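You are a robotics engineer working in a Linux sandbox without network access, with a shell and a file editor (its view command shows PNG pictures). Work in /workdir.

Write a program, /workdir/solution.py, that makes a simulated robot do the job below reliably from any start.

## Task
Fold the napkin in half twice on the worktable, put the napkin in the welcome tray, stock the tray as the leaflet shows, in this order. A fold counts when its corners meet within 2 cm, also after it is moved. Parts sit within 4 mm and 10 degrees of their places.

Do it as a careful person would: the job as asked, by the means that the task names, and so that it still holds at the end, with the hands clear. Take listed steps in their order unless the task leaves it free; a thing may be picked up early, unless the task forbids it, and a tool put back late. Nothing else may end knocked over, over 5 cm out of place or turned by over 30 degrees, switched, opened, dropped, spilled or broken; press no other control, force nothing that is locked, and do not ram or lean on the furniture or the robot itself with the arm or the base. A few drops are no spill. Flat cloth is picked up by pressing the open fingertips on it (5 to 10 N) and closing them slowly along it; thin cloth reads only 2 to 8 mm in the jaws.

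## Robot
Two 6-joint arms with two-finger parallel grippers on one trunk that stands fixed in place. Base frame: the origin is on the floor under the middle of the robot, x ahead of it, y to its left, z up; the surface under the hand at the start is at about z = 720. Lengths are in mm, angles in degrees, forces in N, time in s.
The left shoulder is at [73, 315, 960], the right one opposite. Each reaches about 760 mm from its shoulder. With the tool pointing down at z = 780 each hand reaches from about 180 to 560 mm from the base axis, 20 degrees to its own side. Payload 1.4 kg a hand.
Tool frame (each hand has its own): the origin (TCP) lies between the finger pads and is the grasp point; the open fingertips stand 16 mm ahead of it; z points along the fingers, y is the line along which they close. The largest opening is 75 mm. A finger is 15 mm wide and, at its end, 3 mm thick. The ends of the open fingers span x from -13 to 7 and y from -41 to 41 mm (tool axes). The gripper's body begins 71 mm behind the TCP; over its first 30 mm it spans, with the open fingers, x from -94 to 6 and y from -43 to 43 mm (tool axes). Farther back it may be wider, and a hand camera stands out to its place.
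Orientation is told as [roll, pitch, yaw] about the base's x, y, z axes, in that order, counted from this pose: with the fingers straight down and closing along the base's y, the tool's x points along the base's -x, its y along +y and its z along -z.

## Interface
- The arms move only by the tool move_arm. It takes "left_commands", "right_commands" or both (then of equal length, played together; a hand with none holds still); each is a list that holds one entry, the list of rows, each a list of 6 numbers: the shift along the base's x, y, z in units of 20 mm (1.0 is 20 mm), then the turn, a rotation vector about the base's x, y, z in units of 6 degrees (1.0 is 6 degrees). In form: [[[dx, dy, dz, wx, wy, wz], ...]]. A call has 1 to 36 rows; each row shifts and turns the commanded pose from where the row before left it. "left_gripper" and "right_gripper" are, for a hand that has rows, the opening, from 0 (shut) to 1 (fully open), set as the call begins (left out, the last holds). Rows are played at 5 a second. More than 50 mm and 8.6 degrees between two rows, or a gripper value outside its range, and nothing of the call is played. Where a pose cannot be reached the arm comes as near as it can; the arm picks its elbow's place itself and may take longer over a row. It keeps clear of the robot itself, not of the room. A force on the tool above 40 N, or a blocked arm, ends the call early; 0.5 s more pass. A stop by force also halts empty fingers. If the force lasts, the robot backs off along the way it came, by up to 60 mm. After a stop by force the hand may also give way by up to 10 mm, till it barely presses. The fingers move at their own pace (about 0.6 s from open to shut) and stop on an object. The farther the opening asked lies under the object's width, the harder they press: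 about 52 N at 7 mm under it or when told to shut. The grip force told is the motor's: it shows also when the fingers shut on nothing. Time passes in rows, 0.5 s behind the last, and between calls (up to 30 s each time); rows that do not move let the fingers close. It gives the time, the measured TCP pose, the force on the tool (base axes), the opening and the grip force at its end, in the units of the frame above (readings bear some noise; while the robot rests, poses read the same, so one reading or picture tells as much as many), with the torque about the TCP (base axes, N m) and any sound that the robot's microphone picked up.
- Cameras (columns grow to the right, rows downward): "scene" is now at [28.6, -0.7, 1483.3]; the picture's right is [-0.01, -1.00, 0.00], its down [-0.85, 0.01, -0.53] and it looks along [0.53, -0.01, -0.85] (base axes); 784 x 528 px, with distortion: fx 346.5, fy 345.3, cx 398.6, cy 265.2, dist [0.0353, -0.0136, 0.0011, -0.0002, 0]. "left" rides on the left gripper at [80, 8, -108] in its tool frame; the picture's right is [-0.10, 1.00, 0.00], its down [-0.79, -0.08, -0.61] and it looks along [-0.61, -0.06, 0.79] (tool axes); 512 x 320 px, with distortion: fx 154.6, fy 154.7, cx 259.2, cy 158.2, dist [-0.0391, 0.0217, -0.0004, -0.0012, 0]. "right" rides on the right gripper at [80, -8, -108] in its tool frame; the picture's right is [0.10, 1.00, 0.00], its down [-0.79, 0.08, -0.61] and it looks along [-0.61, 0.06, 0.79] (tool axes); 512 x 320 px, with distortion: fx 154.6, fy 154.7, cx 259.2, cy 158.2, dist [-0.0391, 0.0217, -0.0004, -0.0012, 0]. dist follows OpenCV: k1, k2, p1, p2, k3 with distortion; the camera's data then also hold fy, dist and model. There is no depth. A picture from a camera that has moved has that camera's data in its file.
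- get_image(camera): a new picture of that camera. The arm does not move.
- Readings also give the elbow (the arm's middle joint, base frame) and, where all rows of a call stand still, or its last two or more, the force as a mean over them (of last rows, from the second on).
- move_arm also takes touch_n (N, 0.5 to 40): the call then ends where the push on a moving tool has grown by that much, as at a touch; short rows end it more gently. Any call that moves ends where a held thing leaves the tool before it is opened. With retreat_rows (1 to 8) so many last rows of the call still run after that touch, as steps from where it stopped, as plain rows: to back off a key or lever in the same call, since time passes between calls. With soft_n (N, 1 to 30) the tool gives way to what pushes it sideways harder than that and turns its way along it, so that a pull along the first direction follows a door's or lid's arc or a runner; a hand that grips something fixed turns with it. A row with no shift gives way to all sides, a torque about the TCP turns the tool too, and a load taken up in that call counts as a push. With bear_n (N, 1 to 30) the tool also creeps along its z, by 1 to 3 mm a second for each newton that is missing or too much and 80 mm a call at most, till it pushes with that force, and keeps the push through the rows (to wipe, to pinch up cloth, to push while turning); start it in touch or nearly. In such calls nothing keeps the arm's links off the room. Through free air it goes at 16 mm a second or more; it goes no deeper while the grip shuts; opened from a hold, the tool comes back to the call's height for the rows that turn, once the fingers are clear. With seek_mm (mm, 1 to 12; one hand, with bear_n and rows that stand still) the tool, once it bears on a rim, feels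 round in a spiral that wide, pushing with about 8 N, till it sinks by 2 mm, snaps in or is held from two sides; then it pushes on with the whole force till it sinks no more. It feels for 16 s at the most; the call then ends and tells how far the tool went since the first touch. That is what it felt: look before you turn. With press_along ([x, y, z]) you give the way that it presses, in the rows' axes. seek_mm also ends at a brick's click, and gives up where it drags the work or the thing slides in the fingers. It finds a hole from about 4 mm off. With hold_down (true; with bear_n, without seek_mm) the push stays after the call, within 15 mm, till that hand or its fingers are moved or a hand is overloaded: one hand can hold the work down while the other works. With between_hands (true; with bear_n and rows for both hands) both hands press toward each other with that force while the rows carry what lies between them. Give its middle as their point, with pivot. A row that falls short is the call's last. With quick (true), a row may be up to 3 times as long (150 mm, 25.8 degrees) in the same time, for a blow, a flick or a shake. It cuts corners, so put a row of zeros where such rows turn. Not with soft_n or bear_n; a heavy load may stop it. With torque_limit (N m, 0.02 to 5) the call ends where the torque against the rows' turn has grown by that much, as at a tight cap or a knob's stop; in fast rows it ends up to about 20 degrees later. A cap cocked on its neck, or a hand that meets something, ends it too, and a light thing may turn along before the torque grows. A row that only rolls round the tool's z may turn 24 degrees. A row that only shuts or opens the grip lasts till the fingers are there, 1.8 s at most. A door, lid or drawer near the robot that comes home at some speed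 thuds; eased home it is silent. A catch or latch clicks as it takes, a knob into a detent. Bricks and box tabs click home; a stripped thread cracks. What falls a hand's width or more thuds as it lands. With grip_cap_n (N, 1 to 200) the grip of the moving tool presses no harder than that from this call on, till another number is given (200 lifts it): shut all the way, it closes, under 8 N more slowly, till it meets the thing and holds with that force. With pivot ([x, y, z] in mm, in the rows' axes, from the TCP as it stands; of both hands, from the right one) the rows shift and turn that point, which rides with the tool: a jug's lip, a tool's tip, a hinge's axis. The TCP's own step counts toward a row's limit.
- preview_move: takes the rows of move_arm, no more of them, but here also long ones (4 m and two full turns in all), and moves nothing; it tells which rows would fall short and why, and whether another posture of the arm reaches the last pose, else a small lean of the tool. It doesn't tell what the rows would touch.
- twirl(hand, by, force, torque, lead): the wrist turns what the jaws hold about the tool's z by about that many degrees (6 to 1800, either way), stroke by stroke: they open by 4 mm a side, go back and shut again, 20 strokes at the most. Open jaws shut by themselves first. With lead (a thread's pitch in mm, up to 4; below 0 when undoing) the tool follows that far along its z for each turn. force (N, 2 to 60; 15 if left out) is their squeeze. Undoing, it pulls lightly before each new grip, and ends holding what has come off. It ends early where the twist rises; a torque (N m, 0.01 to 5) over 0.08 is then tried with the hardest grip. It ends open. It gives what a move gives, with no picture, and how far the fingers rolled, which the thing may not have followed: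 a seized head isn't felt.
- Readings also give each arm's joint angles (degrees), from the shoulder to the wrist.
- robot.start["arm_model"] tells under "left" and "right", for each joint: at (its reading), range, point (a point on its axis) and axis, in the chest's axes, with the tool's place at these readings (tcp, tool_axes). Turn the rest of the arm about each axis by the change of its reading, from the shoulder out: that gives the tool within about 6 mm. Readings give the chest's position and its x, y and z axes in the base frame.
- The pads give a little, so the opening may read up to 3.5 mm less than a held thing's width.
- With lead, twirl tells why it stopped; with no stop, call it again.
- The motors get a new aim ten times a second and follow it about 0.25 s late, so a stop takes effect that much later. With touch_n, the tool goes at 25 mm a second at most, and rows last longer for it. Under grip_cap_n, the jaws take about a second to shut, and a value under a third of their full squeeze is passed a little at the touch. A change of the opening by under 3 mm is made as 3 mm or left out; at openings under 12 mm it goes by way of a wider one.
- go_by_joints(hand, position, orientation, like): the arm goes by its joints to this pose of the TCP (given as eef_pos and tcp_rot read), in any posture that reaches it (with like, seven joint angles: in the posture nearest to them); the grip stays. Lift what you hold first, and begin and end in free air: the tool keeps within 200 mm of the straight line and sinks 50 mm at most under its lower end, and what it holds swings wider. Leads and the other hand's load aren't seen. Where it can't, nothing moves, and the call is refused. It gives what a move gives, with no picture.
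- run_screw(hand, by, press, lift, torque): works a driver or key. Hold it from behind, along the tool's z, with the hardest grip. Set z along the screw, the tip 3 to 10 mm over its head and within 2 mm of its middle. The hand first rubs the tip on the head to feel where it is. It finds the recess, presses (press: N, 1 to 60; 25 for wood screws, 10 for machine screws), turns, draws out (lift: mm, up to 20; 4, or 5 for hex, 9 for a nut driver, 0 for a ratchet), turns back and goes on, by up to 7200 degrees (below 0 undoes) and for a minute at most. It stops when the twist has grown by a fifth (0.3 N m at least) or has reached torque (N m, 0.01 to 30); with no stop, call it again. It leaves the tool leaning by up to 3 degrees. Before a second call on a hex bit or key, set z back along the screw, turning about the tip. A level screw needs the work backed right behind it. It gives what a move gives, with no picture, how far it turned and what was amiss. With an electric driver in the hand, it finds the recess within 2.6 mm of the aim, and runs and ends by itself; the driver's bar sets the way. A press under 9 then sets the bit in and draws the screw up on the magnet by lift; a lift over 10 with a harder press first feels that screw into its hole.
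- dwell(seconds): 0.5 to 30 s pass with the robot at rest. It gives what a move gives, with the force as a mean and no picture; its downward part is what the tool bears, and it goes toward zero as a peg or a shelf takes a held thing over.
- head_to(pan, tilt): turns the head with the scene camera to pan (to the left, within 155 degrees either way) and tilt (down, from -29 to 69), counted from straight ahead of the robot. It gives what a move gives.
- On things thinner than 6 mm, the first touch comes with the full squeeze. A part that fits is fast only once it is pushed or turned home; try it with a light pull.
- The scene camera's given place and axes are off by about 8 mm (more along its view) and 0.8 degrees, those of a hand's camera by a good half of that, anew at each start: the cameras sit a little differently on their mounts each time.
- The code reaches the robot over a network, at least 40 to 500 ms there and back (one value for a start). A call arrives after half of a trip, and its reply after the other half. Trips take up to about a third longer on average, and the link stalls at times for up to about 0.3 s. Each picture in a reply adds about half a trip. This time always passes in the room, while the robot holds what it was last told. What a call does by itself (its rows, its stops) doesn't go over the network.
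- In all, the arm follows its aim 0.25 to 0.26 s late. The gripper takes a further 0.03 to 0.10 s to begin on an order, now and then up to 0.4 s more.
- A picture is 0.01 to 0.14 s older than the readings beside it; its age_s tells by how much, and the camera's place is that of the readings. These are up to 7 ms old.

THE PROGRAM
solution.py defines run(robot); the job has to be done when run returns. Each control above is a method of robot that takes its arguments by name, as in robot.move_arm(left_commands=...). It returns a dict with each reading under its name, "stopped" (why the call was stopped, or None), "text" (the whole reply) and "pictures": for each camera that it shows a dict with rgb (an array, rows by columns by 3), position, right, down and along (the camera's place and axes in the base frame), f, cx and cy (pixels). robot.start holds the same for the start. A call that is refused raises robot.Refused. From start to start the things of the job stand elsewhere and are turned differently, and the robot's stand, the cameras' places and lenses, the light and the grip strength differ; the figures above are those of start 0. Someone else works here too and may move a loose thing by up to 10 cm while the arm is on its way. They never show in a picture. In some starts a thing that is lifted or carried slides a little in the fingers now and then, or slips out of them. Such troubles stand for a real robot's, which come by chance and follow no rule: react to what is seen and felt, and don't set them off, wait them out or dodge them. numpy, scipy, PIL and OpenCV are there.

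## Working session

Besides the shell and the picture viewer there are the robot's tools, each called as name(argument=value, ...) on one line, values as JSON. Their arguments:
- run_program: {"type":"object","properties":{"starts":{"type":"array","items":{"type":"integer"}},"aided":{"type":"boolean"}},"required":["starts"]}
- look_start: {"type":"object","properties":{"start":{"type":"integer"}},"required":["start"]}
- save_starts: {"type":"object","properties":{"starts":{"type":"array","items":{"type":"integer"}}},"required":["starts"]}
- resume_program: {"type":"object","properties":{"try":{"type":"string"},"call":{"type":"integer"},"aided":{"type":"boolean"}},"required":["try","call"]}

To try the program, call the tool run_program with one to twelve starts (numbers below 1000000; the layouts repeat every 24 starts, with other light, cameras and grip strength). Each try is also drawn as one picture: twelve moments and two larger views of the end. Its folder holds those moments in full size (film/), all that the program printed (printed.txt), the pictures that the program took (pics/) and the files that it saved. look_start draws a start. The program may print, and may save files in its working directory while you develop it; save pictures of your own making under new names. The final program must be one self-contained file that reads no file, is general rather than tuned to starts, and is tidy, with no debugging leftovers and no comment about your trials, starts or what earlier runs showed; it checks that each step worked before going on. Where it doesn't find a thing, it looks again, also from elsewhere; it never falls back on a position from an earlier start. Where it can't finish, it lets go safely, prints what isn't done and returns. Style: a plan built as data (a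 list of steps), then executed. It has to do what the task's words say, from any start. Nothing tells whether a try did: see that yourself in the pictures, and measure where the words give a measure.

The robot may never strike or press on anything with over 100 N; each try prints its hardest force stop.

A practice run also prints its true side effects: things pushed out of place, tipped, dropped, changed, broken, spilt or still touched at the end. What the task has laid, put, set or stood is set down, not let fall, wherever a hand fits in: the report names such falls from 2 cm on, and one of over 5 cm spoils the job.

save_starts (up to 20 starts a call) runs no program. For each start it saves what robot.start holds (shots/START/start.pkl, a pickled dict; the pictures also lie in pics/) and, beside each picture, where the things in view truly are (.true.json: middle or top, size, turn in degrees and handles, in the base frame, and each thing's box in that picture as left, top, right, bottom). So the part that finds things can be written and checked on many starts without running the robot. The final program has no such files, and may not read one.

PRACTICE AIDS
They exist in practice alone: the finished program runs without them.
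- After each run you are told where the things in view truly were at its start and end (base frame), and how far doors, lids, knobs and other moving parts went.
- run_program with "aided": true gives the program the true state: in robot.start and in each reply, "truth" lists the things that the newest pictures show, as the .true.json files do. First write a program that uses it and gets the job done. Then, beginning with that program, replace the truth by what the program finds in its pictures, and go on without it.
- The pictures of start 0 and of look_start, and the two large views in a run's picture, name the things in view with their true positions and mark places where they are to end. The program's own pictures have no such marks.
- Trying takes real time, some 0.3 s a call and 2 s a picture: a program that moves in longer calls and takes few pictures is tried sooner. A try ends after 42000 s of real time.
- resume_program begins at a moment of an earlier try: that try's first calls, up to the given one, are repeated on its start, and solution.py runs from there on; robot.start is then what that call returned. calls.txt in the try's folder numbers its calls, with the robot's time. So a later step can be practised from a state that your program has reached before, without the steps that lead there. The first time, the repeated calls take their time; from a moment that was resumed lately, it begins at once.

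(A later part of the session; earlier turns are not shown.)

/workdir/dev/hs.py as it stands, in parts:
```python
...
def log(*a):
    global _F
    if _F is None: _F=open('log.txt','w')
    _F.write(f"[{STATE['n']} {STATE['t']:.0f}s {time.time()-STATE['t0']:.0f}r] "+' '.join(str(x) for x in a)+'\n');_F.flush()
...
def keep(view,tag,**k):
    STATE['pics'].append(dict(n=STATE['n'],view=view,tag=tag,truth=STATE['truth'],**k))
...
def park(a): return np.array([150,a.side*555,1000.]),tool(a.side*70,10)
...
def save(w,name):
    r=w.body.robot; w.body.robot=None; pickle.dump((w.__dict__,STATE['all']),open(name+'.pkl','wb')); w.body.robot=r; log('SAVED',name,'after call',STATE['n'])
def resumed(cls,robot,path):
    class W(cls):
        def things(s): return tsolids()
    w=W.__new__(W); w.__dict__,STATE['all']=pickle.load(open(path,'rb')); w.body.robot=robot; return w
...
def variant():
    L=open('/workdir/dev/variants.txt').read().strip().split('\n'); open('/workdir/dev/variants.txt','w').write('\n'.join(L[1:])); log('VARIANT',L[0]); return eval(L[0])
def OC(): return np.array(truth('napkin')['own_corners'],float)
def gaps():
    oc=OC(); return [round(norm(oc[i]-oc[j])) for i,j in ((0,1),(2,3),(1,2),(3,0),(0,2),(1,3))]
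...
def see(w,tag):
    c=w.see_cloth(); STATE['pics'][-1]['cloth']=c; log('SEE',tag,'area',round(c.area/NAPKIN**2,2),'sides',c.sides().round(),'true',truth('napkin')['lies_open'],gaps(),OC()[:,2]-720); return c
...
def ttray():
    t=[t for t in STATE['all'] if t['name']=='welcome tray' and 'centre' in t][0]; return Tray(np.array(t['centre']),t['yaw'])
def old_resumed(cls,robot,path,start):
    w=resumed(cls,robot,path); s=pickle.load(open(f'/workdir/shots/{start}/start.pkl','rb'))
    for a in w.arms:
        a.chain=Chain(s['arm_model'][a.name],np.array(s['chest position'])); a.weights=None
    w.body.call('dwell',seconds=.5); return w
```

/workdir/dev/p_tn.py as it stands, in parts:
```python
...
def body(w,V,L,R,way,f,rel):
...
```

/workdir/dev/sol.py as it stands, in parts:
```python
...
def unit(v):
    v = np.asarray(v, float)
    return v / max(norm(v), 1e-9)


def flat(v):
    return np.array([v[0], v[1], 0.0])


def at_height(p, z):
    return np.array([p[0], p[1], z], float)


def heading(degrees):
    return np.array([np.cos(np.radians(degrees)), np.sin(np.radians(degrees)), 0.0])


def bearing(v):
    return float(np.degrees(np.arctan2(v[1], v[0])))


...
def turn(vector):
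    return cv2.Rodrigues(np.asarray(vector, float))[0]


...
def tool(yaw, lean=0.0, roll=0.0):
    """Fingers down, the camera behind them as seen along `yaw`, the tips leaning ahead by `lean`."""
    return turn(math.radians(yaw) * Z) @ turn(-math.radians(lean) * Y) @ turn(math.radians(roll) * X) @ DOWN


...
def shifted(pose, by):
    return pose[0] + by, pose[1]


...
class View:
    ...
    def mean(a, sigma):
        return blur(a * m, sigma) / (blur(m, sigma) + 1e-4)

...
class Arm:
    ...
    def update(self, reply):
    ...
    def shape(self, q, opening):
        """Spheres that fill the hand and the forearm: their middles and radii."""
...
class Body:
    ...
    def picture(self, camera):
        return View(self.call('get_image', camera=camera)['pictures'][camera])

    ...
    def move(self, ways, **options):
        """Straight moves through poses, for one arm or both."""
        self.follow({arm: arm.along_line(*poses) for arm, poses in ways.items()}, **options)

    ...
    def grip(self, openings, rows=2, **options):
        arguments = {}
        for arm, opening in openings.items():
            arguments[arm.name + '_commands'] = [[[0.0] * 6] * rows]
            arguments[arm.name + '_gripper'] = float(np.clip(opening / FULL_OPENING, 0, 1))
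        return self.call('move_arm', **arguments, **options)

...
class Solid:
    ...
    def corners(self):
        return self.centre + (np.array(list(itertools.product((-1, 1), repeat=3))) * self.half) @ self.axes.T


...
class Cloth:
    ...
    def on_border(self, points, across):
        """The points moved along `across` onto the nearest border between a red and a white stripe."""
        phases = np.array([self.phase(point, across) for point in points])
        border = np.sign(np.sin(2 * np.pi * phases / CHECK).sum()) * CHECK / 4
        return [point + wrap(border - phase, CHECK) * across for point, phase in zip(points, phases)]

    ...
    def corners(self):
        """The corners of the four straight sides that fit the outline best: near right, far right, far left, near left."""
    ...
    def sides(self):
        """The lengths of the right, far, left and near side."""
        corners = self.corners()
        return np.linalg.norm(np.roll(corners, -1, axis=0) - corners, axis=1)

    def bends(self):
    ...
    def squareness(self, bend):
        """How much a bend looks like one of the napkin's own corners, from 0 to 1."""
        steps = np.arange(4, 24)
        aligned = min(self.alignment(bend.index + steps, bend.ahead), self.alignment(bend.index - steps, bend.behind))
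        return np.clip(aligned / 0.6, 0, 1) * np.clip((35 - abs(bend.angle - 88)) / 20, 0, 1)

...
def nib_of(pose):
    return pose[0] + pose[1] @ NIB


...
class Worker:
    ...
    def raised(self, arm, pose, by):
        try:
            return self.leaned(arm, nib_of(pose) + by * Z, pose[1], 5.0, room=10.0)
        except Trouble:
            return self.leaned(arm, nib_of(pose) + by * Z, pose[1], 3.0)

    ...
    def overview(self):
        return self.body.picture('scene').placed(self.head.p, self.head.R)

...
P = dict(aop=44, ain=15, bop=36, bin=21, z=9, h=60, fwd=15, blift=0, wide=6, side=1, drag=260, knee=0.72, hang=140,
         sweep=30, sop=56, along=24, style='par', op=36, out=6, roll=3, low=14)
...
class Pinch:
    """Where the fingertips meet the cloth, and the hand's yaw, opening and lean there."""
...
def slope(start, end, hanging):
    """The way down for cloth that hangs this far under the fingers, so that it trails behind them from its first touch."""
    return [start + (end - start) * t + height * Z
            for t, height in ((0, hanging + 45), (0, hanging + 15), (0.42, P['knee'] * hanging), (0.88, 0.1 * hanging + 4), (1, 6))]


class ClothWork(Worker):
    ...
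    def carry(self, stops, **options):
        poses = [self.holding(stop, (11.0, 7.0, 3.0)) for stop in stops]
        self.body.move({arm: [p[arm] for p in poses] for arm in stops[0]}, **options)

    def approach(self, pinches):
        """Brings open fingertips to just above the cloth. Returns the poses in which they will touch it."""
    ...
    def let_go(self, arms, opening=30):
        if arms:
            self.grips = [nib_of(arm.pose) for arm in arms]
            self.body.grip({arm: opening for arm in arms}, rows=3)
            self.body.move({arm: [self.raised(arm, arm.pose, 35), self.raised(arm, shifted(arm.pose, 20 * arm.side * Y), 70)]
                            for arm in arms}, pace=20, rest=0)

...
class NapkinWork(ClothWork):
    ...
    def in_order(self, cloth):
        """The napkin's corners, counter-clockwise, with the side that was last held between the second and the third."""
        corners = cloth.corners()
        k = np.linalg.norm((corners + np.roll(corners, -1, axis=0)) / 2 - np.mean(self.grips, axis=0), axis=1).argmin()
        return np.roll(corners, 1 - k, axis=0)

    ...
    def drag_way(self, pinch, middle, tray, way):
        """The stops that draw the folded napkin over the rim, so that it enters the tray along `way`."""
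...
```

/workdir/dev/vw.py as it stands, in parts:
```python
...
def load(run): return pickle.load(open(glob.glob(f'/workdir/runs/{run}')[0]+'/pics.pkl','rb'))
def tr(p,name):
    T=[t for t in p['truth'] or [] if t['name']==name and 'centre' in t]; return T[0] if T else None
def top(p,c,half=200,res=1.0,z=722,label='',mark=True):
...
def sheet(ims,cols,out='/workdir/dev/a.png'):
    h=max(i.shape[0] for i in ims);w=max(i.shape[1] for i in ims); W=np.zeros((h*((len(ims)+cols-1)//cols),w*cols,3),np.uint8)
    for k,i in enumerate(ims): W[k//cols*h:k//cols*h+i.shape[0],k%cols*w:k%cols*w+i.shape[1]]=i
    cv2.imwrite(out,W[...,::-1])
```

```bash
cd /workdir/runs; grep -h "RES\|SEE\|Error\|stopped" 04[23]_*/log.txt | cut -c1-170; cat ../dev/vw.py
```

```text
[2 189s 495r] SEE half area 0.48 sides [140. 285. 140. 288.] true 0.5 [4, 9, 287, 292, 290, 289] [1. 1. 9. 1.]
[13 208s 560r] RES 22 60 60 0 off [-2.4 -2.2  0.2] F [-0.6 -1.5 26.2] open 6.5 3.0 [ 3.  1. 26.  8.]
[19 220s 588r] SEE half area 0.44 sides [135. 249. 148. 269.] true 0.46 [17, 27, 221, 213, 237, 198] [3. 1. 6. 2.]
[28 243s 684r] RES 8 60 6 10 off [-0.7 -1.8 -1.5] F [-0.5 -0.6 10.7] open 3.0 2.5 [49. 55. 11.  1.]
[34 256s 719r] SEE half area 0.46 sides [137. 258. 140. 299.] true 0.47 [11, 31, 253, 233, 262, 225] [ 1.  1. 11.  1.]
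[48 278s 811r]    ! stopped in row 1 (right hand): the held thing left the tool; the commanded pose is now the measured one
[48 278s 811r]    stopped stopped in row 1 (right hand): the held thing left the tool; the commanded pose is now the measured one
[54 287s 869r] RES 12 75 0 20 off [-0.2 -0.7 -1.2] F [-3.3 -4.  13.9] open 2.8 2.5 [1. 1. 7. 1.]
import sys,pickle,glob; sys.path.insert(0,'/workdir/dev')
from sol import *
def load(run): return pickle.load(open(glob.glob(f'/workdir/runs/{run}')[0]+'/pics.pkl','rb'))
def tr(p,name):
    T=[t for t in p['truth'] or [] if t['name']==name and 'centre' in t]; return T[0] if T else None
def top(p,c,half=200,res=1.0,z=722,label='',mark=True):
    s=np.arange(half,-half,-res); x,y=np.meshgrid(c[0]+s,c[1]+s,indexing='ij'); v=p['view']
    P=np.stack([x,y,np.full(x.shape,z)],-1); uv=v.project(P)
    im=cv2.remap(v.rgb,uv[...,0].astype('f4'),uv[...,1].astype('f4'),cv2.INTER_CUBIC)
    t=tr(p,'napkin')
    if t and mark:
        for i,k in enumerate(t['own_corners']):
            k=v.p+(np.array(k)-v.p)*(z-v.p[2])/(k[2]-v.p[2]); q=(int((c[1]+half-k[1])/res),int((c[0]+half-k[0])/res))
            cv2.circle(im,q,3,(0,0,255),-1); cv2.putText(im,str(i),(q[0]+5,q[1]),0,.5,(0,0,255),1)
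    cv2.putText(im,label,(3,14),0,.5,(0,90,0),2); return im
def sheet(ims,cols,out='/workdir/dev/a.png'):
    h=max(i.shape[0] for i in ims);w=max(i.shape[1] for i in ims); W=np.zeros((h*((len(ims)+cols-1)//cols),w*cols,3),np.uint8)
    for k,i in enumerate(ims): W[k//cols*h:k//cols*h+i.shape[0],k%cols*w:k%cols*w+i.shape[1]]=i
    cv2.imwrite(out,W[...,::-1])
```

```bash
cd /workdir/runs; grep -h "RES\|Error\|stopped" 044_*/log.txt | cut -c1-170; cd ../dev; cat > t41.py <<'E'
from vw import *
import os
ims=[]; S=int(os.environ.get('S',250))
for r in sys.argv[2:]:
  for p in load(r):
    if p['tag'] not in sys.argv[1].split(','): continue
    v=p['view']
    if v.rgb.shape[0]>400:
        t=tr(p,'napkin'); H=int(os.environ.get('H',170)); im=top(p,np.array(t['centre']),H,1.0)
    else: im=cv2.resize(v.rgb[60:260,156:356],(400,400),interpolation=cv2.INTER_CUBIC)
    im=cv2.resize(im,(S,S),interpolation=cv2.INTER_AREA); cv2.putText(im,f"{r[:3]} {p['n']}",(2,11),0,.4,(0,60,0),1); ims.append(im)
sheet(ims,int(os.environ.get('C',6)))
E
python t41.py h 043_start136 044_start136
```

```text
[14 213s 104r] RES 8 60 60 0 off [-1.  -1.1  1.2] F [-1.6 -2.7 13.2] open 7.2 7.0 [ 3.  1. 16.  6.]
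[31 250s 220r] RES 20 60 60 20 off [-1.4 -1.8 -2.3] F [-2.1 -2.9 21.8] open 4.2 2.0 [35. 48.  7.  1.]
[47 286s 334r] RES 10 60 60 0 off [-1.6 -1.4 -1.1] F [ 1.1 -0.8 12.5] open 3.5 3.0 [6. 1. 6. 1.]
```

View /workdir/dev/a.png

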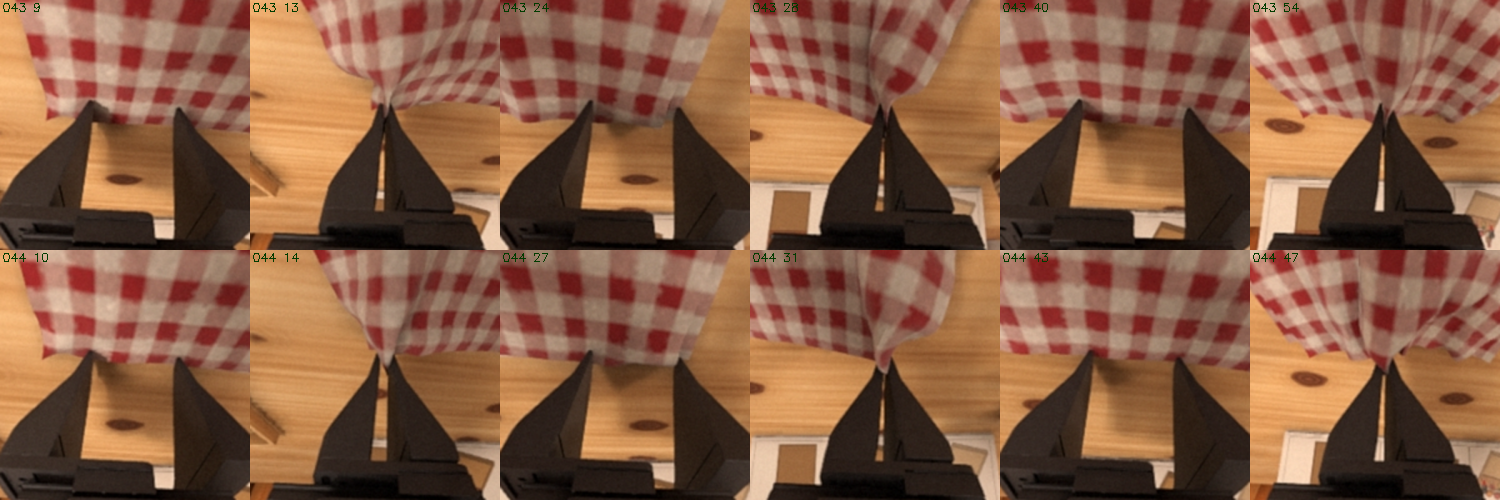

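```bash
cd /workdir/dev; cat > p_d1.py <<'E'
import sys; sys.path.insert(0,'/workdir/dev')
from hs import *
@guarded
def run(robot):
    i,F,op,lean=variant(); w=old_resumed(NapkinWork,robot,'/workdir/runs/037_start136/half.pkl',136)
    c=see(w,'half'); S,A,B,H=c.corners(); u=unit(B-A); f=np.cross(u,Z); m=(A+B)/2
    near=c.outline[(abs((c.outline-m)@u)<10)&(abs((c.outline-m)@f)<40)]; m=m+f*np.mean((near-m)@f)
    rel=lambda:((OC()-m)@np.array([f,u,Z]).T).round().astype(int).tolist(); log('REL',rel())
    p=m-i*f; a=w.right; Q={a:Pinch(p,bearing(f),op,lean)}; poses=w.approach(Q)
    w.body.move({a:[shifted(poses[a],-2*Z)]},pace=8,rest=3,push=-F*Z,pressing=True); keep(w.body.picture(a.name),'h'); n=nib_of(a.pose)-p; fo=a.force
    w.body.grip({a:0},rows=9,grip_cap_n=60); o1=a.opening; keep(w.body.picture(a.name),'h')
    w.body.move({a:[shifted(poses[a],90*Z-25*f)]},pace=15); w.overview(); log('RES',i,F,op,'off',n,'F',fo,'open',o1,a.opening,gaps()[:2],rel())
E
cat > variants.txt <<'E'
(14,24,44,15)
(2,8,44,15)
(2,22,60,15)
(-3,10,44,15)
E
cp p_d1.py ../solution.py
```

```text
(no output)
```

resume_program(try="037_start136", call=76, aided=true)

```text
start 136: the program ran to its end; ended at 213 s after 13 calls; force stops 0; side effects: welcome napkin is still touched; picture: runs/045_start136/film.png
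truly, at the start (base frame, mm): napkin middle [407.0, 40.0, 742.0], its own corners [[412.0, 38.0, 720.0], [453.0, -40.0, 725.0], [351.0, 6.0, 721.0], [414.0, 132.0, 721.0]], 20% lying open; worktable top [610.0, -5.0, 720.0], turned -90.0 degrees; welcome tray top [545.0, -390.0, 726.0], turned 104.0 degrees; welcome tray middle [483.0, -405.0, 734.0], turned 104.0 degrees; schnapps flask middle [539.0, 496.0, 740.0], turned 2.0 degrees; cranberry jam jar middle [551.0, 266.0, 753.0], turned 166.0 degrees; apricot jam jar middle [261.0, 265.0, 753.0], turned -21.0 degrees; little honey jar middle [445.0, 290.0, 753.0], turned -90.0 degrees; pewter cup middle [278.0, 411.0, 751.0], turned 143.0 degrees; pewter cup middle [370.0, 370.0, 751.0], turned -90.0 degrees; souvenir cow bell middle [370.0, 290.0, 757.0], turned -90.0 degrees; wooden heart middle [267.0, 329.0, 759.0], turned -140.0 degrees; pantry board middle [410.0, 330.0, 724.0], turned -90.0 degrees
truly, at the end (base frame, mm): napkin middle [330.0, -25.0, 751.0], its own corners [[420.0, 36.0, 721.0], [414.0, 23.0, 721.0], [420.0, -79.0, 728.0], [419.0, -80.0, 721.0]], 34% lying open; welcome tray top [545.0, -390.0, 726.0], turned 104.0 degrees; welcome tray middle [483.0, -405.0, 734.0], turned 104.0 degrees; schnapps flask middle [539.0, 496.0, 740.0], turned 2.0 degrees; cranberry jam jar middle [551.0, 266.0, 753.0], turned 166.0 degrees; apricot jam jar middle [261.0, 265.0, 753.0], turned -21.0 degrees; little honey jar middle [445.0, 290.0, 753.0], turned -90.0 degrees; pewter cup middle [278.0, 411.0, 751.0], turned 143.0 degrees; pewter cup middle [370.0, 370.0, 751.0], turned -90.0 degrees; souvenir cow bell middle [370.0, 290.0, 757.0], turned -90.0 degrees; wooden heart middle [267.0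, 329.0, 759.0], turned -140.0 degrees; welcome tray leaflet middle [719.0, 55.0, 853.0], turned -87.0 degrees; pantry board middle [410.0, 330.0, 724.0], turned -90.0 degrees
```

resume_program(try="037_start136", call=76, aided=true)

```text
start 136: the program ran to its end; ended at 210 s after 14 calls; force stops 0; side effects: welcome napkin is still touched; picture: runs/046_start136/film.png
truly, at the start (base frame, mm): napkin middle [407.0, 40.0, 742.0], its own corners [[412.0, 38.0, 720.0], [453.0, -40.0, 725.0], [351.0, 6.0, 721.0], [414.0, 132.0, 721.0]], 20% lying open; worktable top [610.0, -5.0, 720.0], turned -90.0 degrees; welcome tray top [545.0, -390.0, 726.0], turned 104.0 degrees; welcome tray middle [483.0, -405.0, 734.0], turned 104.0 degrees; schnapps flask middle [539.0, 496.0, 740.0], turned 2.0 degrees; cranberry jam jar middle [551.0, 266.0, 753.0], turned 166.0 degrees; apricot jam jar middle [261.0, 265.0, 753.0], turned -21.0 degrees; little honey jar middle [445.0, 290.0, 753.0], turned -90.0 degrees; pewter cup middle [278.0, 411.0, 751.0], turned 143.0 degrees; pewter cup middle [370.0, 370.0, 751.0], turned -90.0 degrees; souvenir cow bell middle [370.0, 290.0, 757.0], turned -90.0 degrees; wooden heart middle [267.0, 329.0, 759.0], turned -140.0 degrees; pantry board middle [410.0, 330.0, 724.0], turned -90.0 degrees
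truly, at the end (base frame, mm): napkin middle [332.0, -24.0, 736.0], its own corners [[399.0, 116.0, 723.0], [412.0, 41.0, 721.0], [425.0, -89.0, 723.0], [401.0, -162.0, 721.0]], 47% lying open; welcome tray top [545.0, -390.0, 726.0], turned 104.0 degrees; welcome tray middle [483.0, -405.0, 734.0], turned 104.0 degrees; schnapps flask middle [539.0, 496.0, 740.0], turned 2.0 degrees; cranberry jam jar middle [551.0, 266.0, 753.0], turned 166.0 degrees; apricot jam jar middle [261.0, 265.0, 753.0], turned -21.0 degrees; little honey jar middle [445.0, 290.0, 753.0], turned -90.0 degrees; pewter cup middle [278.0, 411.0, 751.0], turned 143.0 degrees; pewter cup middle [370.0, 370.0, 751.0], turned -90.0 degrees; souvenir cow bell middle [370.0, 290.0, 757.0], turned -90.0 degrees; wooden heart middle [267.0, 329.0, 759.0], turned -140.0 degrees; welcome tray leaflet middle [719.0, 55.0, 853.0], turned -87.0 degrees; pantry board middle [410.0, 330.0, 724.0], turned -90.0 degrees
```

resume_program(try="037_start136", call=76, aided=true)

```text
start 136: the program ran to its end; ended at 212 s after 13 calls; force stops 0; side effects: welcome napkin is still touched; picture: runs/047_start136/film.png
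truly, at the start (base frame, mm): napkin middle [407.0, 40.0, 742.0], its own corners [[412.0, 38.0, 720.0], [453.0, -40.0, 725.0], [351.0, 6.0, 721.0], [414.0, 132.0, 721.0]], 20% lying open; worktable top [610.0, -5.0, 720.0], turned -90.0 degrees; welcome tray top [545.0, -390.0, 726.0], turned 104.0 degrees; welcome tray middle [483.0, -405.0, 734.0], turned 104.0 degrees; schnapps flask middle [539.0, 496.0, 740.0], turned 2.0 degrees; cranberry jam jar middle [551.0, 266.0, 753.0], turned 166.0 degrees; apricot jam jar middle [261.0, 265.0, 753.0], turned -21.0 degrees; little honey jar middle [445.0, 290.0, 753.0], turned -90.0 degrees; pewter cup middle [278.0, 411.0, 751.0], turned 143.0 degrees; pewter cup middle [370.0, 370.0, 751.0], turned -90.0 degrees; souvenir cow bell middle [370.0, 290.0, 757.0], turned -90.0 degrees; wooden heart middle [267.0, 329.0, 759.0], turned -140.0 degrees; pantry board middle [410.0, 330.0, 724.0], turned -90.0 degrees
truly, at the end (base frame, mm): napkin middle [332.0, -27.0, 751.0], its own corners [[417.0, 38.0, 721.0], [411.0, 14.0, 721.0], [426.0, -78.0, 728.0], [423.0, -77.0, 721.0]], 35% lying open; welcome tray top [545.0, -390.0, 726.0], turned 104.0 degrees; welcome tray middle [483.0, -405.0, 734.0], turned 104.0 degrees; schnapps flask middle [539.0, 496.0, 740.0], turned 2.0 degrees; cranberry jam jar middle [551.0, 266.0, 753.0], turned 166.0 degrees; apricot jam jar middle [261.0, 265.0, 753.0], turned -21.0 degrees; little honey jar middle [445.0, 290.0, 753.0], turned -90.0 degrees; pewter cup middle [278.0, 411.0, 751.0], turned 143.0 degrees; pewter cup middle [370.0, 370.0, 751.0], turned -90.0 degrees; souvenir cow bell middle [370.0, 290.0, 757.0], turned -90.0 degrees; wooden heart middle [267.0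, 329.0, 759.0], turned -140.0 degrees; welcome tray leaflet middle [719.0, 55.0, 853.0], turned -87.0 degrees; pantry board middle [410.0, 330.0, 724.0], turned -90.0 degrees
```

```bash
cd /workdir/runs; grep -h "RES\|REL\|Error\|stopped" 04[5-9]_*/log.txt | cut -c1-220; cd ../dev; C=8 S=190 python t41.py h,scene 045_start136 046_start136 047_start136
```

```text
[2 189s 2r] REL [[-3, 143, 1], [-1, 140, 1], [-6, -147, 9], [-9, -149, 1]]
[13 212s 67r] RES 14 24 44 off [-2.1 -1.8 -1.3] F [-3.9 -4.6 27.4] open 6.2 2.2 [14, 7] [[23, 58, 1], [17, 45, 1], [21, -58, 8], [20, -59, 1]]
[2 189s 2r] REL [[-3, 143, 1], [-1, 140, 1], [-6, -147, 9], [-9, -149, 1]]
[14 210s 45r] RES 2 8 44 off [2.2 1.9 0.7] F [-2.3 -3.3 10.4] open 1.5 1.5 [76, 77] [[3, 138, 3], [15, 63, 1], [26, -67, 3], [1, -140, 1]]
[2 189s 3r] REL [[-3, 143, 1], [-1, 140, 1], [-6, -147, 9], [-9, -149, 1]]
[13 212s 56r] RES 2 22 60 off [-0.6 -0.2 -0.7] F [-4.5 -4.8 24.9] open 7.2 2.2 [26, 8] [[20, 61, 1], [14, 36, 1], [27, -56, 8], [24, -55, 1]]
```

```bash
cd /workdir/dev
cat > p_d2.py <<'E'
import sys; sys.path.insert(0,'/workdir/dev')
from hs import *
@guarded
def run(robot):
    V=dict(F=20,op=44,at=.5,lean=12,drag=215,hang=134,knee=.72,roll=0,dy=0,pace=20); V.update(variant()); w=old_resumed(NapkinWork,robot,'/workdir/runs/037_start136/half.pkl',136)
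    c=see(w,'half'); S,A,B,H=c.corners(); u=unit(B-A+H-S); f=np.cross(u,Z)
    ends=[(S+H)/2,(A+B)/2]; sn=c.on_border(ends,u); log('snap',[(p-q)@u for p,q in zip(sn,ends)])
    p=ends[0]+V['at']*(ends[1]-ends[0])+V['dy']*u
    rel=lambda m:((OC()-m)@np.array([f,u,Z]).T).round().astype(int).tolist(); log('REL',rel(p))
    a=w.right; Q={a:Pinch(p,bearing(f),V['op'],V['lean'])}; poses=w.approach(Q)
    w.body.move({a:[shifted(poses[a],-2*Z)]},pace=8,rest=3,push=-V['F']*Z,pressing=True); n=nib_of(a.pose)-p; fo=a.force
    w.body.grip({a:0},rows=9,grip_cap_n=60); o1=a.opening; log('shut',n,fo,o1,nib_of(a.pose)-p)
    R=tool(bearing(f),0); end=at_height(p,720)+20*f-70*u; P['knee']=V['knee']; L=slope(end+V['drag']*u,end,V['hang'])
    w.carry([{a:(p+25*Z,poses[a][1])},{a:(p+V['hang']*Z+45*Z,R)}],pace=15); w.carry([{a:(x,R)} for x in L[:2]],pace=20,rest=4,loaded=True); w.overview(); keep(w.body.picture('right'),'h'); log('HANG',a.opening,rel(nib_of(a.pose)))
    w.carry([{a:(x,tool(bearing(f),0,V['roll']*t))} for x,t in zip(L[2:],(.3,.9,1))],pace=V['pace'],loaded=True); w.overview(); log('DOWN',rel(end))
    w.let_go([a]); c=see(w,'fold2'); log('RES',V,gaps(),rel(end)); save(w,'quarter')
E
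cat > variants.txt <<'E'
dict()
dict(op=70,F=16,roll=25)
E
cp p_d2.py ../solution.py
```

```text
(no output)
```

resume_program(try="037_start136", call=76, aided=true)

```text
start 136: the program ran to its end; ended at 230 s after 19 calls; force stops 0; side effects: none; picture: runs/048_start136/film.png
truly, at the start (base frame, mm): napkin middle [407.0, 40.0, 742.0], its own corners [[412.0, 38.0, 720.0], [453.0, -40.0, 725.0], [351.0, 6.0, 721.0], [414.0, 132.0, 721.0]], 20% lying open; worktable top [610.0, -5.0, 720.0], turned -90.0 degrees; welcome tray top [545.0, -390.0, 726.0], turned 104.0 degrees; welcome tray middle [483.0, -405.0, 734.0], turned 104.0 degrees; schnapps flask middle [539.0, 496.0, 740.0], turned 2.0 degrees; cranberry jam jar middle [551.0, 266.0, 753.0], turned 166.0 degrees; apricot jam jar middle [261.0, 265.0, 753.0], turned -21.0 degrees; little honey jar middle [445.0, 290.0, 753.0], turned -90.0 degrees; pewter cup middle [278.0, 411.0, 751.0], turned 143.0 degrees; pewter cup middle [370.0, 370.0, 751.0], turned -90.0 degrees; souvenir cow bell middle [370.0, 290.0, 757.0], turned -90.0 degrees; wooden heart middle [267.0, 329.0, 759.0], turned -140.0 degrees; pantry board middle [410.0, 330.0, 724.0], turned -90.0 degrees
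truly, at the end (base frame, mm): napkin middle [322.0, -41.0, 727.0], its own corners [[367.0, 47.0, 721.0], [361.0, 50.0, 721.0], [378.0, 16.0, 721.0], [360.0, 42.0, 721.0]], 25% lying open; worktable top [610.0, -5.0, 720.0], turned -90.0 degrees; welcome tray top [545.0, -390.0, 726.0], turned 104.0 degrees; welcome tray middle [483.0, -405.0, 734.0], turned 104.0 degrees; schnapps flask middle [539.0, 496.0, 740.0], turned 2.0 degrees; cranberry jam jar middle [551.0, 266.0, 753.0], turned 166.0 degrees; apricot jam jar middle [261.0, 265.0, 753.0], turned -21.0 degrees; little honey jar middle [445.0, 290.0, 753.0], turned -90.0 degrees; pewter cup middle [278.0, 411.0, 751.0], turned 143.0 degrees; pewter cup middle [370.0, 370.0, 751.0], turned -90.0 degrees; souvenir cow bell middle [370.0, 290.0, 757.0], turned -90.0 degrees; wooden heart middle [267.0, 329.0, 759.0], turned -140.0 degrees
```

resume_program(try="037_start136", call=76, aided=true)

```text
start 136: the program ran to its end; ended at 232 s after 21 calls; force stops 0; side effects: none; picture: runs/049_start136/film.png
truly, at the start (base frame, mm): napkin middle [407.0, 40.0, 742.0], its own corners [[412.0, 38.0, 720.0], [453.0, -40.0, 725.0], [351.0, 6.0, 721.0], [414.0, 132.0, 721.0]], 20% lying open; worktable top [610.0, -5.0, 720.0], turned -90.0 degrees; welcome tray top [545.0, -390.0, 726.0], turned 104.0 degrees; welcome tray middle [483.0, -405.0, 734.0], turned 104.0 degrees; schnapps flask middle [539.0, 496.0, 740.0], turned 2.0 degrees; cranberry jam jar middle [551.0, 266.0, 753.0], turned 166.0 degrees; apricot jam jar middle [261.0, 265.0, 753.0], turned -21.0 degrees; little honey jar middle [445.0, 290.0, 753.0], turned -90.0 degrees; pewter cup middle [278.0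, 411.0, 751.0], turned 143.0 degrees; pewter cup middle [370.0, 370.0, 751.0], turned -90.0 degrees; souvenir cow bell middle [370.0, 290.0, 757.0], turned -90.0 degrees; wooden heart middle [267.0, 329.0, 759.0], turned -140.0 degrees; pantry board middle [410.0, 330.0, 724.0], turned -90.0 degrees
truly, at the end (base frame, mm): napkin middle [331.0, -46.0, 724.0], its own corners [[373.0, 48.0, 724.0], [368.0, 41.0, 725.0], [375.0, 35.0, 721.0], [361.0, 44.0, 722.0]], 26% lying open; worktable top [610.0, -5.0, 720.0], turned -90.0 degrees; welcome tray top [545.0, -390.0, 726.0], turned 104.0 degrees; welcome tray middle [483.0, -405.0, 734.0], turned 104.0 degrees; schnapps flask middle [539.0, 496.0, 740.0], turned 2.0 degrees; cranberry jam jar middle [551.0, 266.0, 753.0], turned 166.0 degrees; apricot jam jar middle [261.0, 265.0, 753.0], turned -21.0 degrees; little honey jar middle [445.0, 290.0, 753.0], turned -90.0 degrees; pewter cup middle [278.0, 411.0, 751.0], turned 143.0 degrees; pewter cup middle [370.0, 370.0, 751.0], turned -90.0 degrees; souvenir cow bell middle [370.0, 290.0, 757.0], turned -90.0 degrees; wooden heart middle [267.0, 329.0, 759.0], turned -140.0 degrees
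```

```bash
cd /workdir/runs; R=$(ls | tail -2); for r in $R; do grep -h "RES\|REL\|snap\|shut\|HANG\|DOWN\|Error\|stopped" $r/log.txt | cut -c1-250; done; cd ../dev; C=5 S=290 python t41.py h,scene $R
```

```text
[2 189s 3r] snap [np.float64(-1.1895726187588904), np.float64(-3.2322498361595517)]
[2 189s 3r] REL [[70, 142, 1], [72, 139, 1], [67, -148, 9], [64, -150, 1]]
[8 208s 48r] shut [-0.  -0.4 -1.9] [-2.2 -3.8 23.3] 6.2 [ 1.1  0.3 -2.2]
[12 216s 88r] HANG 1.8 [[54, 13, -139], [51, 12, -132], [58, -17, -131], [52, -1, -141]]
[14 220s 113r] DOWN [[23, 137, 1], [17, 139, 1], [33, 108, 1], [17, 132, 1]]
[19 230s 133r] RES {'F': 20, 'op': 44, 'at': 0.5, 'lean': 12, 'drag': 215, 'hang': 134, 'knee': 0.72, 'roll': 0, 'dy': 0, 'pace': 20} [7, 32, 38, 9, 33, 8] [[23, 139, 1], [17, 142, 1], [33, 108, 1], [16, 134, 1]]
[2 189s 3r] snap [np.float64(-1.1895726187588904), np.float64(-3.2322498361595517)]
[2 189s 3r] REL [[70, 142, 1], [72, 139, 1], [67, -148, 9], [64, -150, 1]]
[10 210s 73r] shut [-0.6 -1.7 -1.7] [ 0.5 -1.4 20.6] 5.8 [-0.2 -1.1 -1.8]
[14 218s 118r] HANG 2.2 [[60, 0, -124], [55, 3, -116], [52, -29, -119], [47, -10, -127]]
[16 223s 145r] DOWN [[30, 137, 5], [22, 131, 6], [31, 125, 1], [17, 134, 2]]
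[21 232s 164r] RES {'F': 16, 'op': 70, 'at': 0.5, 'lean': 12, 'drag': 215, 'hang': 134, 'knee': 0.72, 'roll': 25, 'dy': 0, 'pace': 20} [9, 17, 10, 13, 13, 8] [[29, 140, 4], [24, 133, 5], [31, 127, 1], [17, 136, 2]]
```

View /workdir/dev/a.png

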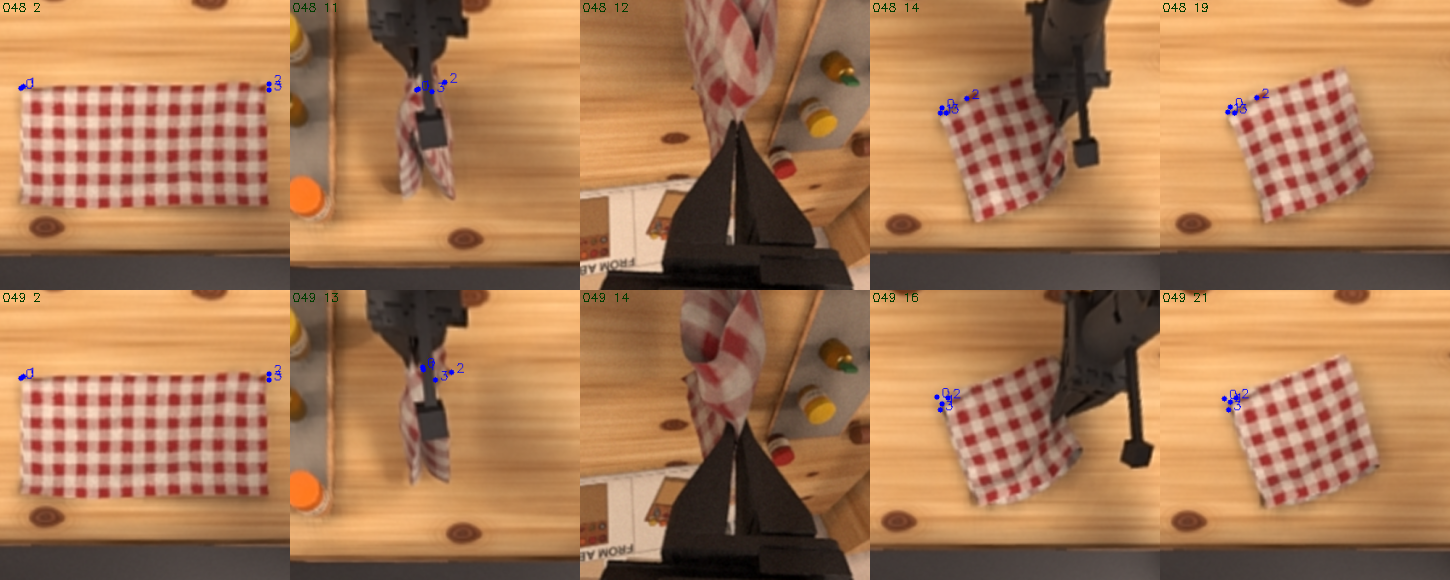

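```bash
cd /workdir/dev
python - <<'E'
from vw import *
ims=[]
for r in ('040_start192','040_start197','040_start206'):
    L=load(r); p=[p for p in L if p.get('what')=='spread'][0]; t=tr(p,'napkin'); im=top(p,np.array(t['centre']),130,.55); c=np.array(t['centre'])
    for b in p['cloth'].bends():
        q=(int((c[1]+130-b.point[1])/.55),int((c[0]+130-b.point[0])/.55)); cv2.circle(im,q,4,(0,160,0),1); cv2.putText(im,f"{b.angle:.0f} {p['cloth'].squareness(b):.1f}",q,0,.45,(0,70,0),1)
    ims.append(im)
sheet(ims,3)
E
cd ../runs; for r in 041_*; do echo $r $(grep "SEE spread\|SEE fold1\|STYLE" $r/log.txt | head -17 | awk '{ if($4=="STYLE") printf "%s%s ", substr($5,1,1),$6; else printf "%s ", $(7)}'); done | cut -c1-200
```

```text
041_start216 0.2 p36 0.46 p36 0.45 d28 0.46 d28 0.93 0.48 0.37 o50 0.62 p26 0.89 p36 0.95
041_start217 0.19 d28 0.59 p26 0.74 d28 0.75 d28 0.75 p30 0.75 p40 0.74 p36 0.88 p36 0.78
041_start218 0.2 p36 0.76 d28 0.93 0.48 0.48 o50 0.46 o50 0.43 p40 0.43 p40 0.35 o50 0.45
041_start219 0.2 p30 0.59 d28 0.71 d28 0.7 o50 0.78 p36 0.87 p26 0.88 p36 0.86 0.47 0.33
041_start221 0.2 d28 0.58 o50 0.78 p36 0.64 p36 0.87 d28 0.86 p36 0.83 d28 0.83 p26 0.91
041_start225 0.2 p26 0.54 p36 0.65 p26 0.8 p36 0.91 0.48 0.48 p36 0.95 0.49 0.45 d28 0.47
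041_start226 0.2 p30 0.41 o50 0.28 d28 0.28 p36 0.41 d28 0.43 p36 0.4 p26 0.9 d28 0.91
041_start230 0.2 o50 0.2 o50 0.6 p30 0.92 0.49 0.29 d28 0.63 d28 0.64 p26 0.66 p26 0.66
041_start232 0.2 d28 0.62 p26 0.64 p30 0.64 p26 0.98 0.51 0.46 p40 0.59 d28 0.71 o50 0.87
041_start234 0.2 d28 0.56 d28 0.55 d28 0.64 o50 0.89 p36 0.9 0.49 0.43 d28 0.62 d28 0.6
041_start237 0.2 p26 0.62 p30 0.83 p36 0.72 o50 0.78 p36 0.8 d28 0.87 d28 0.86 o50 0.85
041_start239 0.2 p36 0.41 d28 0.42 p30 0.43 p36 0.43 d28 0.41 d28 0.27 d28 0.46 p26 0.6
```

View /workdir/dev/a.png

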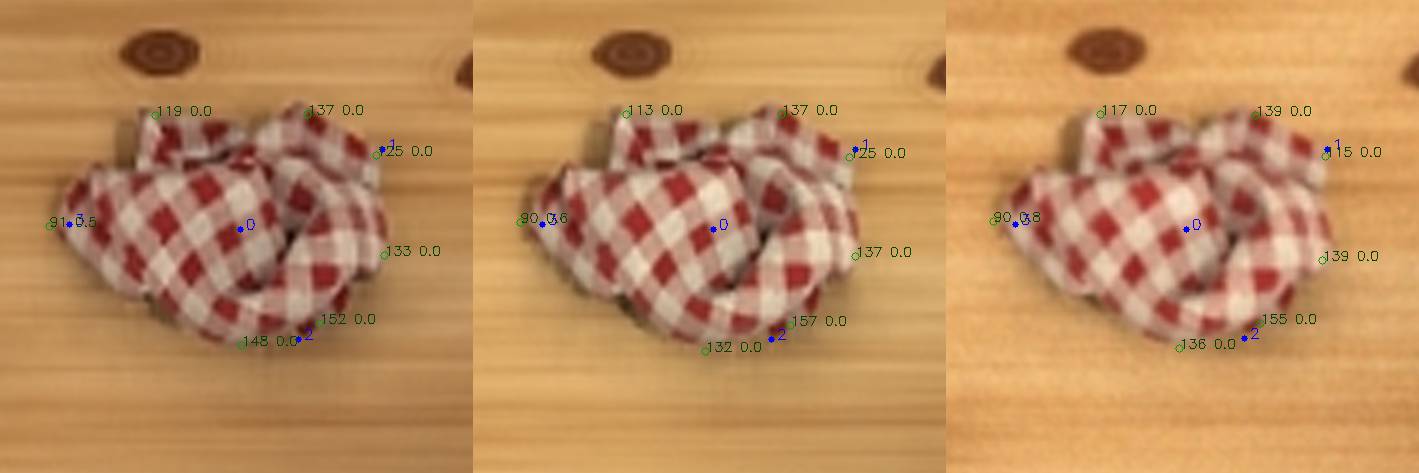

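```bash
cd /workdir/dev; cat > p_d3.py <<'E'
import sys; sys.path.insert(0,'/workdir/dev')
from hs import *
@guarded
def run(robot):
    V=dict(kind='sweep',F=8,op=56,d=28,shift=14,lean=5,low=14,roll=20,hang=0,rel=26,tilt=3); V.update(variant()); w=resumed(NapkinWork,robot,'/workdir/runs/049_start136/quarter.pkl')
    c=see(w,'quarter'); _,A,B,_=K=w.in_order(c); f=unit(B-A); u=np.cross(Z,f); f=f*np.sign(f[0]); m=(A+B)/2; T=ttray(); a=w.right
    def rel():
        d=OC()-OC().mean(0); return (d@np.array([f,u,Z]).T).round().astype(int).tolist()
    log('REL',gaps(),rel(),c.sides())
    if V['kind']=='sweep': Q=Pinch(m+(V['d']-V['op']/2)*u,bearing(f),V['op'],V['lean'],tilt=np.radians(V['tilt'])*np.cross(u,Z))
    else: Q=Pinch(m+V['d']*u,bearing(-u),V['op'],V['lean'])
    poses=w.approach({a:Q}); w.body.move({a:[shifted(poses[a],-2*Z)]},pace=8,rest=3,push=-V['F']*Z,pressing=True); keep(w.body.picture('right'),'h')
    if V['kind']=='sweep' and V['shift']: w.body.move({a:[shifted(a.pose,V['shift']*u)]},pace=6,pressing=True)
    w.body.grip({a:0},rows=9,grip_cap_n=60); w.body.move({a:[w.raised(a,a.pose,V['low'])]},pace=10); keep(w.body.picture('right'),'h'); log('shut',a.opening,gaps(),rel())
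    start=at_height(nib_of(a.pose),720); way=min((heading(T.yaw+90*k) for k in range(4)),key=lambda x:-x@unit(flat(T.bed-start))); P['low']=V['low']
    stops=w.drag_way(replace(Q,point=start),c.middle+(start-m)*.3,T,way); n=len(stops)
    plan=[{a:(p,turn(np.radians(V['roll'])*max(0,(i-n+4)/3)*np.cross(Z,way))@tool(y))} for i,(p,y) in enumerate(stops)]
    w.carry(plan[:n*2//3],pace=14,loaded=True); w.overview(); log('MID',gaps()); w.carry(plan[n*2//3:],pace=14,loaded=True); keep(w.body.picture('right'),'h'); log('DOWN',gaps())
    w.let_go([a],V['rel']); w.park(); w.overview(); u=-way; f=np.cross(u,Z); log('RES',V,gaps(),rel(),((OC().mean(0)-T.bed)@np.array([f,u,Z]).T).round())
E
cat > variants.txt <<'E'
dict()
dict(kind='par',F=20,op=36,d=12,roll=0)
dict(d=16,op=40,shift=8,F=14)
E
cp p_d3.py ../solution.py
```

```text
(no output)
```

resume_program(try="049_start136", call=97, aided=true)

```text
start 136: the program ran to its end; ended at 273 s after 22 calls; force stops 0; side effects: none; picture: runs/050_start136/film.png
truly, at the start (base frame, mm): napkin middle [407.0, 40.0, 742.0], its own corners [[412.0, 38.0, 720.0], [453.0, -40.0, 725.0], [351.0, 6.0, 721.0], [414.0, 132.0, 721.0]], 20% lying open; worktable top [610.0, -5.0, 720.0], turned -90.0 degrees; welcome tray top [545.0, -390.0, 726.0], turned 104.0 degrees; welcome tray middle [483.0, -405.0, 734.0], turned 104.0 degrees; schnapps flask middle [539.0, 496.0, 740.0], turned 2.0 degrees; cranberry jam jar middle [551.0, 266.0, 753.0], turned 166.0 degrees; apricot jam jar middle [261.0, 265.0, 753.0], turned -21.0 degrees; little honey jar middle [445.0, 290.0, 753.0], turned -90.0 degrees; pewter cup middle [278.0, 411.0, 751.0], turned 143.0 degrees; pewter cup middle [370.0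, 370.0, 751.0], turned -90.0 degrees; souvenir cow bell middle [370.0, 290.0, 757.0], turned -90.0 degrees; wooden heart middle [267.0, 329.0, 759.0], turned -140.0 degrees; pantry board middle [410.0, 330.0, 724.0], turned -90.0 degrees
truly, at the end (base frame, mm): napkin middle [561.0, -428.0, 730.0], its own corners [[624.0, -346.0, 733.0], [611.0, -361.0, 730.0], [626.0, -355.0, 727.0], [615.0, -346.0, 728.0]], 25% lying open; worktable top [610.0, -5.0, 720.0], turned -90.0 degrees; welcome tray top [545.0, -391.0, 726.0], turned 104.0 degrees; welcome tray middle [484.0, -406.0, 734.0], turned 104.0 degrees; schnapps flask middle [539.0, 496.0, 740.0], turned 2.0 degrees; cranberry jam jar middle [551.0, 266.0, 753.0], turned 166.0 degrees; apricot jam jar middle [261.0, 265.0, 753.0], turned -21.0 degrees; little honey jar middle [445.0, 290.0, 753.0], turned -90.0 degrees; pewter cup middle [278.0, 411.0, 751.0], turned 143.0 degrees; pewter cup middle [370.0, 370.0, 751.0], turned -90.0 degrees; souvenir cow bell middle [370.0, 290.0, 757.0], turned -90.0 degrees; wooden heart middle [267.0, 329.0, 759.0], turned -140.0 degrees
truly, parts that move: yellow avalanche beacon mode dial turns from 0 (shut) to 120 (open) degrees: 0 at the start, 0 to 0 on the way, 0 at the end; ski bench wax drawer slides from 0 (shut) to 440 (open) mm: 0 at the start, 0 to 0 on the way, 0 at the end
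```

resume_program(try="049_start136", call=97, aided=true)

```text
start 136: the program ran to its end; ended at 269 s after 19 calls; force stops 0; side effects: none; picture: runs/051_start136/film.png
truly, at the start (base frame, mm): napkin middle [407.0, 40.0, 742.0], its own corners [[412.0, 38.0, 720.0], [453.0, -40.0, 725.0], [351.0, 6.0, 721.0], [414.0, 132.0, 721.0]], 20% lying open; worktable top [610.0, -5.0, 720.0], turned -90.0 degrees; welcome tray top [545.0, -390.0, 726.0], turned 104.0 degrees; welcome tray middle [483.0, -405.0, 734.0], turned 104.0 degrees; schnapps flask middle [539.0, 496.0, 740.0], turned 2.0 degrees; cranberry jam jar middle [551.0, 266.0, 753.0], turned 166.0 degrees; apricot jam jar middle [261.0, 265.0, 753.0], turned -21.0 degrees; little honey jar middle [445.0, 290.0, 753.0], turned -90.0 degrees; pewter cup middle [278.0, 411.0, 751.0], turned 143.0 degrees; pewter cup middle [370.0, 370.0, 751.0], turned -90.0 degrees; souvenir cow bell middle [370.0, 290.0, 757.0], turned -90.0 degrees; wooden heart middle [267.0, 329.0, 759.0], turned -140.0 degrees; pantry board middle [410.0, 330.0, 724.0], turned -90.0 degrees
truly, at the end (base frame, mm): napkin middle [546.0, -407.0, 730.0], its own corners [[594.0, -312.0, 731.0], [602.0, -342.0, 731.0], [594.0, -326.0, 727.0], [582.0, -313.0, 728.0]], 27% lying open; worktable top [610.0, -5.0, 720.0], turned -90.0 degrees; welcome tray top [545.0, -390.0, 726.0], turned 104.0 degrees; welcome tray middle [483.0, -405.0, 734.0], turned 104.0 degrees; schnapps flask middle [539.0, 496.0, 740.0], turned 2.0 degrees; cranberry jam jar middle [551.0, 266.0, 753.0], turned 166.0 degrees; apricot jam jar middle [261.0, 265.0, 753.0], turned -21.0 degrees; little honey jar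 middle [445.0, 290.0, 753.0], turned -90.0 degrees; pewter cup middle [278.0, 411.0, 751.0], turned 143.0 degrees; pewter cup middle [370.0, 370.0, 751.0], turned -90.0 degrees; souvenir cow bell middle [370.0, 290.0, 757.0], turned -90.0 degrees; wooden heart middle [267.0, 329.0, 759.0], turned -140.0 degrees
```

resume_program(try="049_start136", call=97, aided=true)

```text
start 136: the program ran to its end; ended at 272 s after 21 calls; force stops 0; side effects: none; picture: runs/052_start136/film.png
truly, at the start (base frame, mm): napkin middle [407.0, 40.0, 742.0], its own corners [[412.0, 38.0, 720.0], [453.0, -40.0, 725.0], [351.0, 6.0, 721.0], [414.0, 132.0, 721.0]], 20% lying open; worktable top [610.0, -5.0, 720.0], turned -90.0 degrees; welcome tray top [545.0, -390.0, 726.0], turned 104.0 degrees; welcome tray middle [483.0, -405.0, 734.0], turned 104.0 degrees; schnapps flask middle [539.0, 496.0, 740.0], turned 2.0 degrees; cranberry jam jar middle [551.0, 266.0, 753.0], turned 166.0 degrees; apricot jam jar middle [261.0, 265.0, 753.0], turned -21.0 degrees; little honey jar middle [445.0, 290.0, 753.0], turned -90.0 degrees; pewter cup middle [278.0, 411.0, 751.0], turned 143.0 degrees; pewter cup middle [370.0, 370.0, 751.0], turned -90.0 degrees; souvenir cow bell middle [370.0, 290.0, 757.0], turned -90.0 degrees; wooden heart middle [267.0, 329.0, 759.0], turned -140.0 degrees; pantry board middle [410.0, 330.0, 724.0], turned -90.0 degrees
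truly, at the end (base frame, mm): napkin middle [331.0, -46.0, 723.0], its own corners [[373.0, 48.0, 724.0], [370.0, 39.0, 725.0], [375.0, 35.0, 721.0], [360.0, 45.0, 722.0]], 27% lying open; worktable top [610.0, -5.0, 720.0], turned -90.0 degrees; welcome tray top [546.0, -393.0, 726.0], turned 104.0 degrees; welcome tray middle [485.0, -408.0, 734.0], turned 104.0 degrees; schnapps flask middle [539.0, 496.0, 740.0], turned 2.0 degrees; cranberry jam jar middle [551.0, 266.0, 753.0], turned 166.0 degrees; apricot jam jar middle [261.0, 265.0, 753.0], turned -21.0 degrees; little honey jar middle [445.0, 290.0, 753.0], turned -90.0 degrees; pewter cup middle [278.0, 411.0, 751.0], turned 143.0 degrees; pewter cup middle [370.0, 370.0, 751.0], turned -90.0 degrees; souvenir cow bell middle [370.0, 290.0, 757.0], turned -90.0 degrees; wooden heart middle [267.0, 329.0, 759.0], turned -140.0 degrees
truly, parts that move: yellow avalanche beacon mode dial turns from 0 (shut) to 120 (open) degrees: 0 at the start, 0 to 0 on the way, 0 at the end; ski bench wax drawer slides from 0 (shut) to 440 (open) mm: 0 at the start, 0 to 0 on the way, 0 at the end
```

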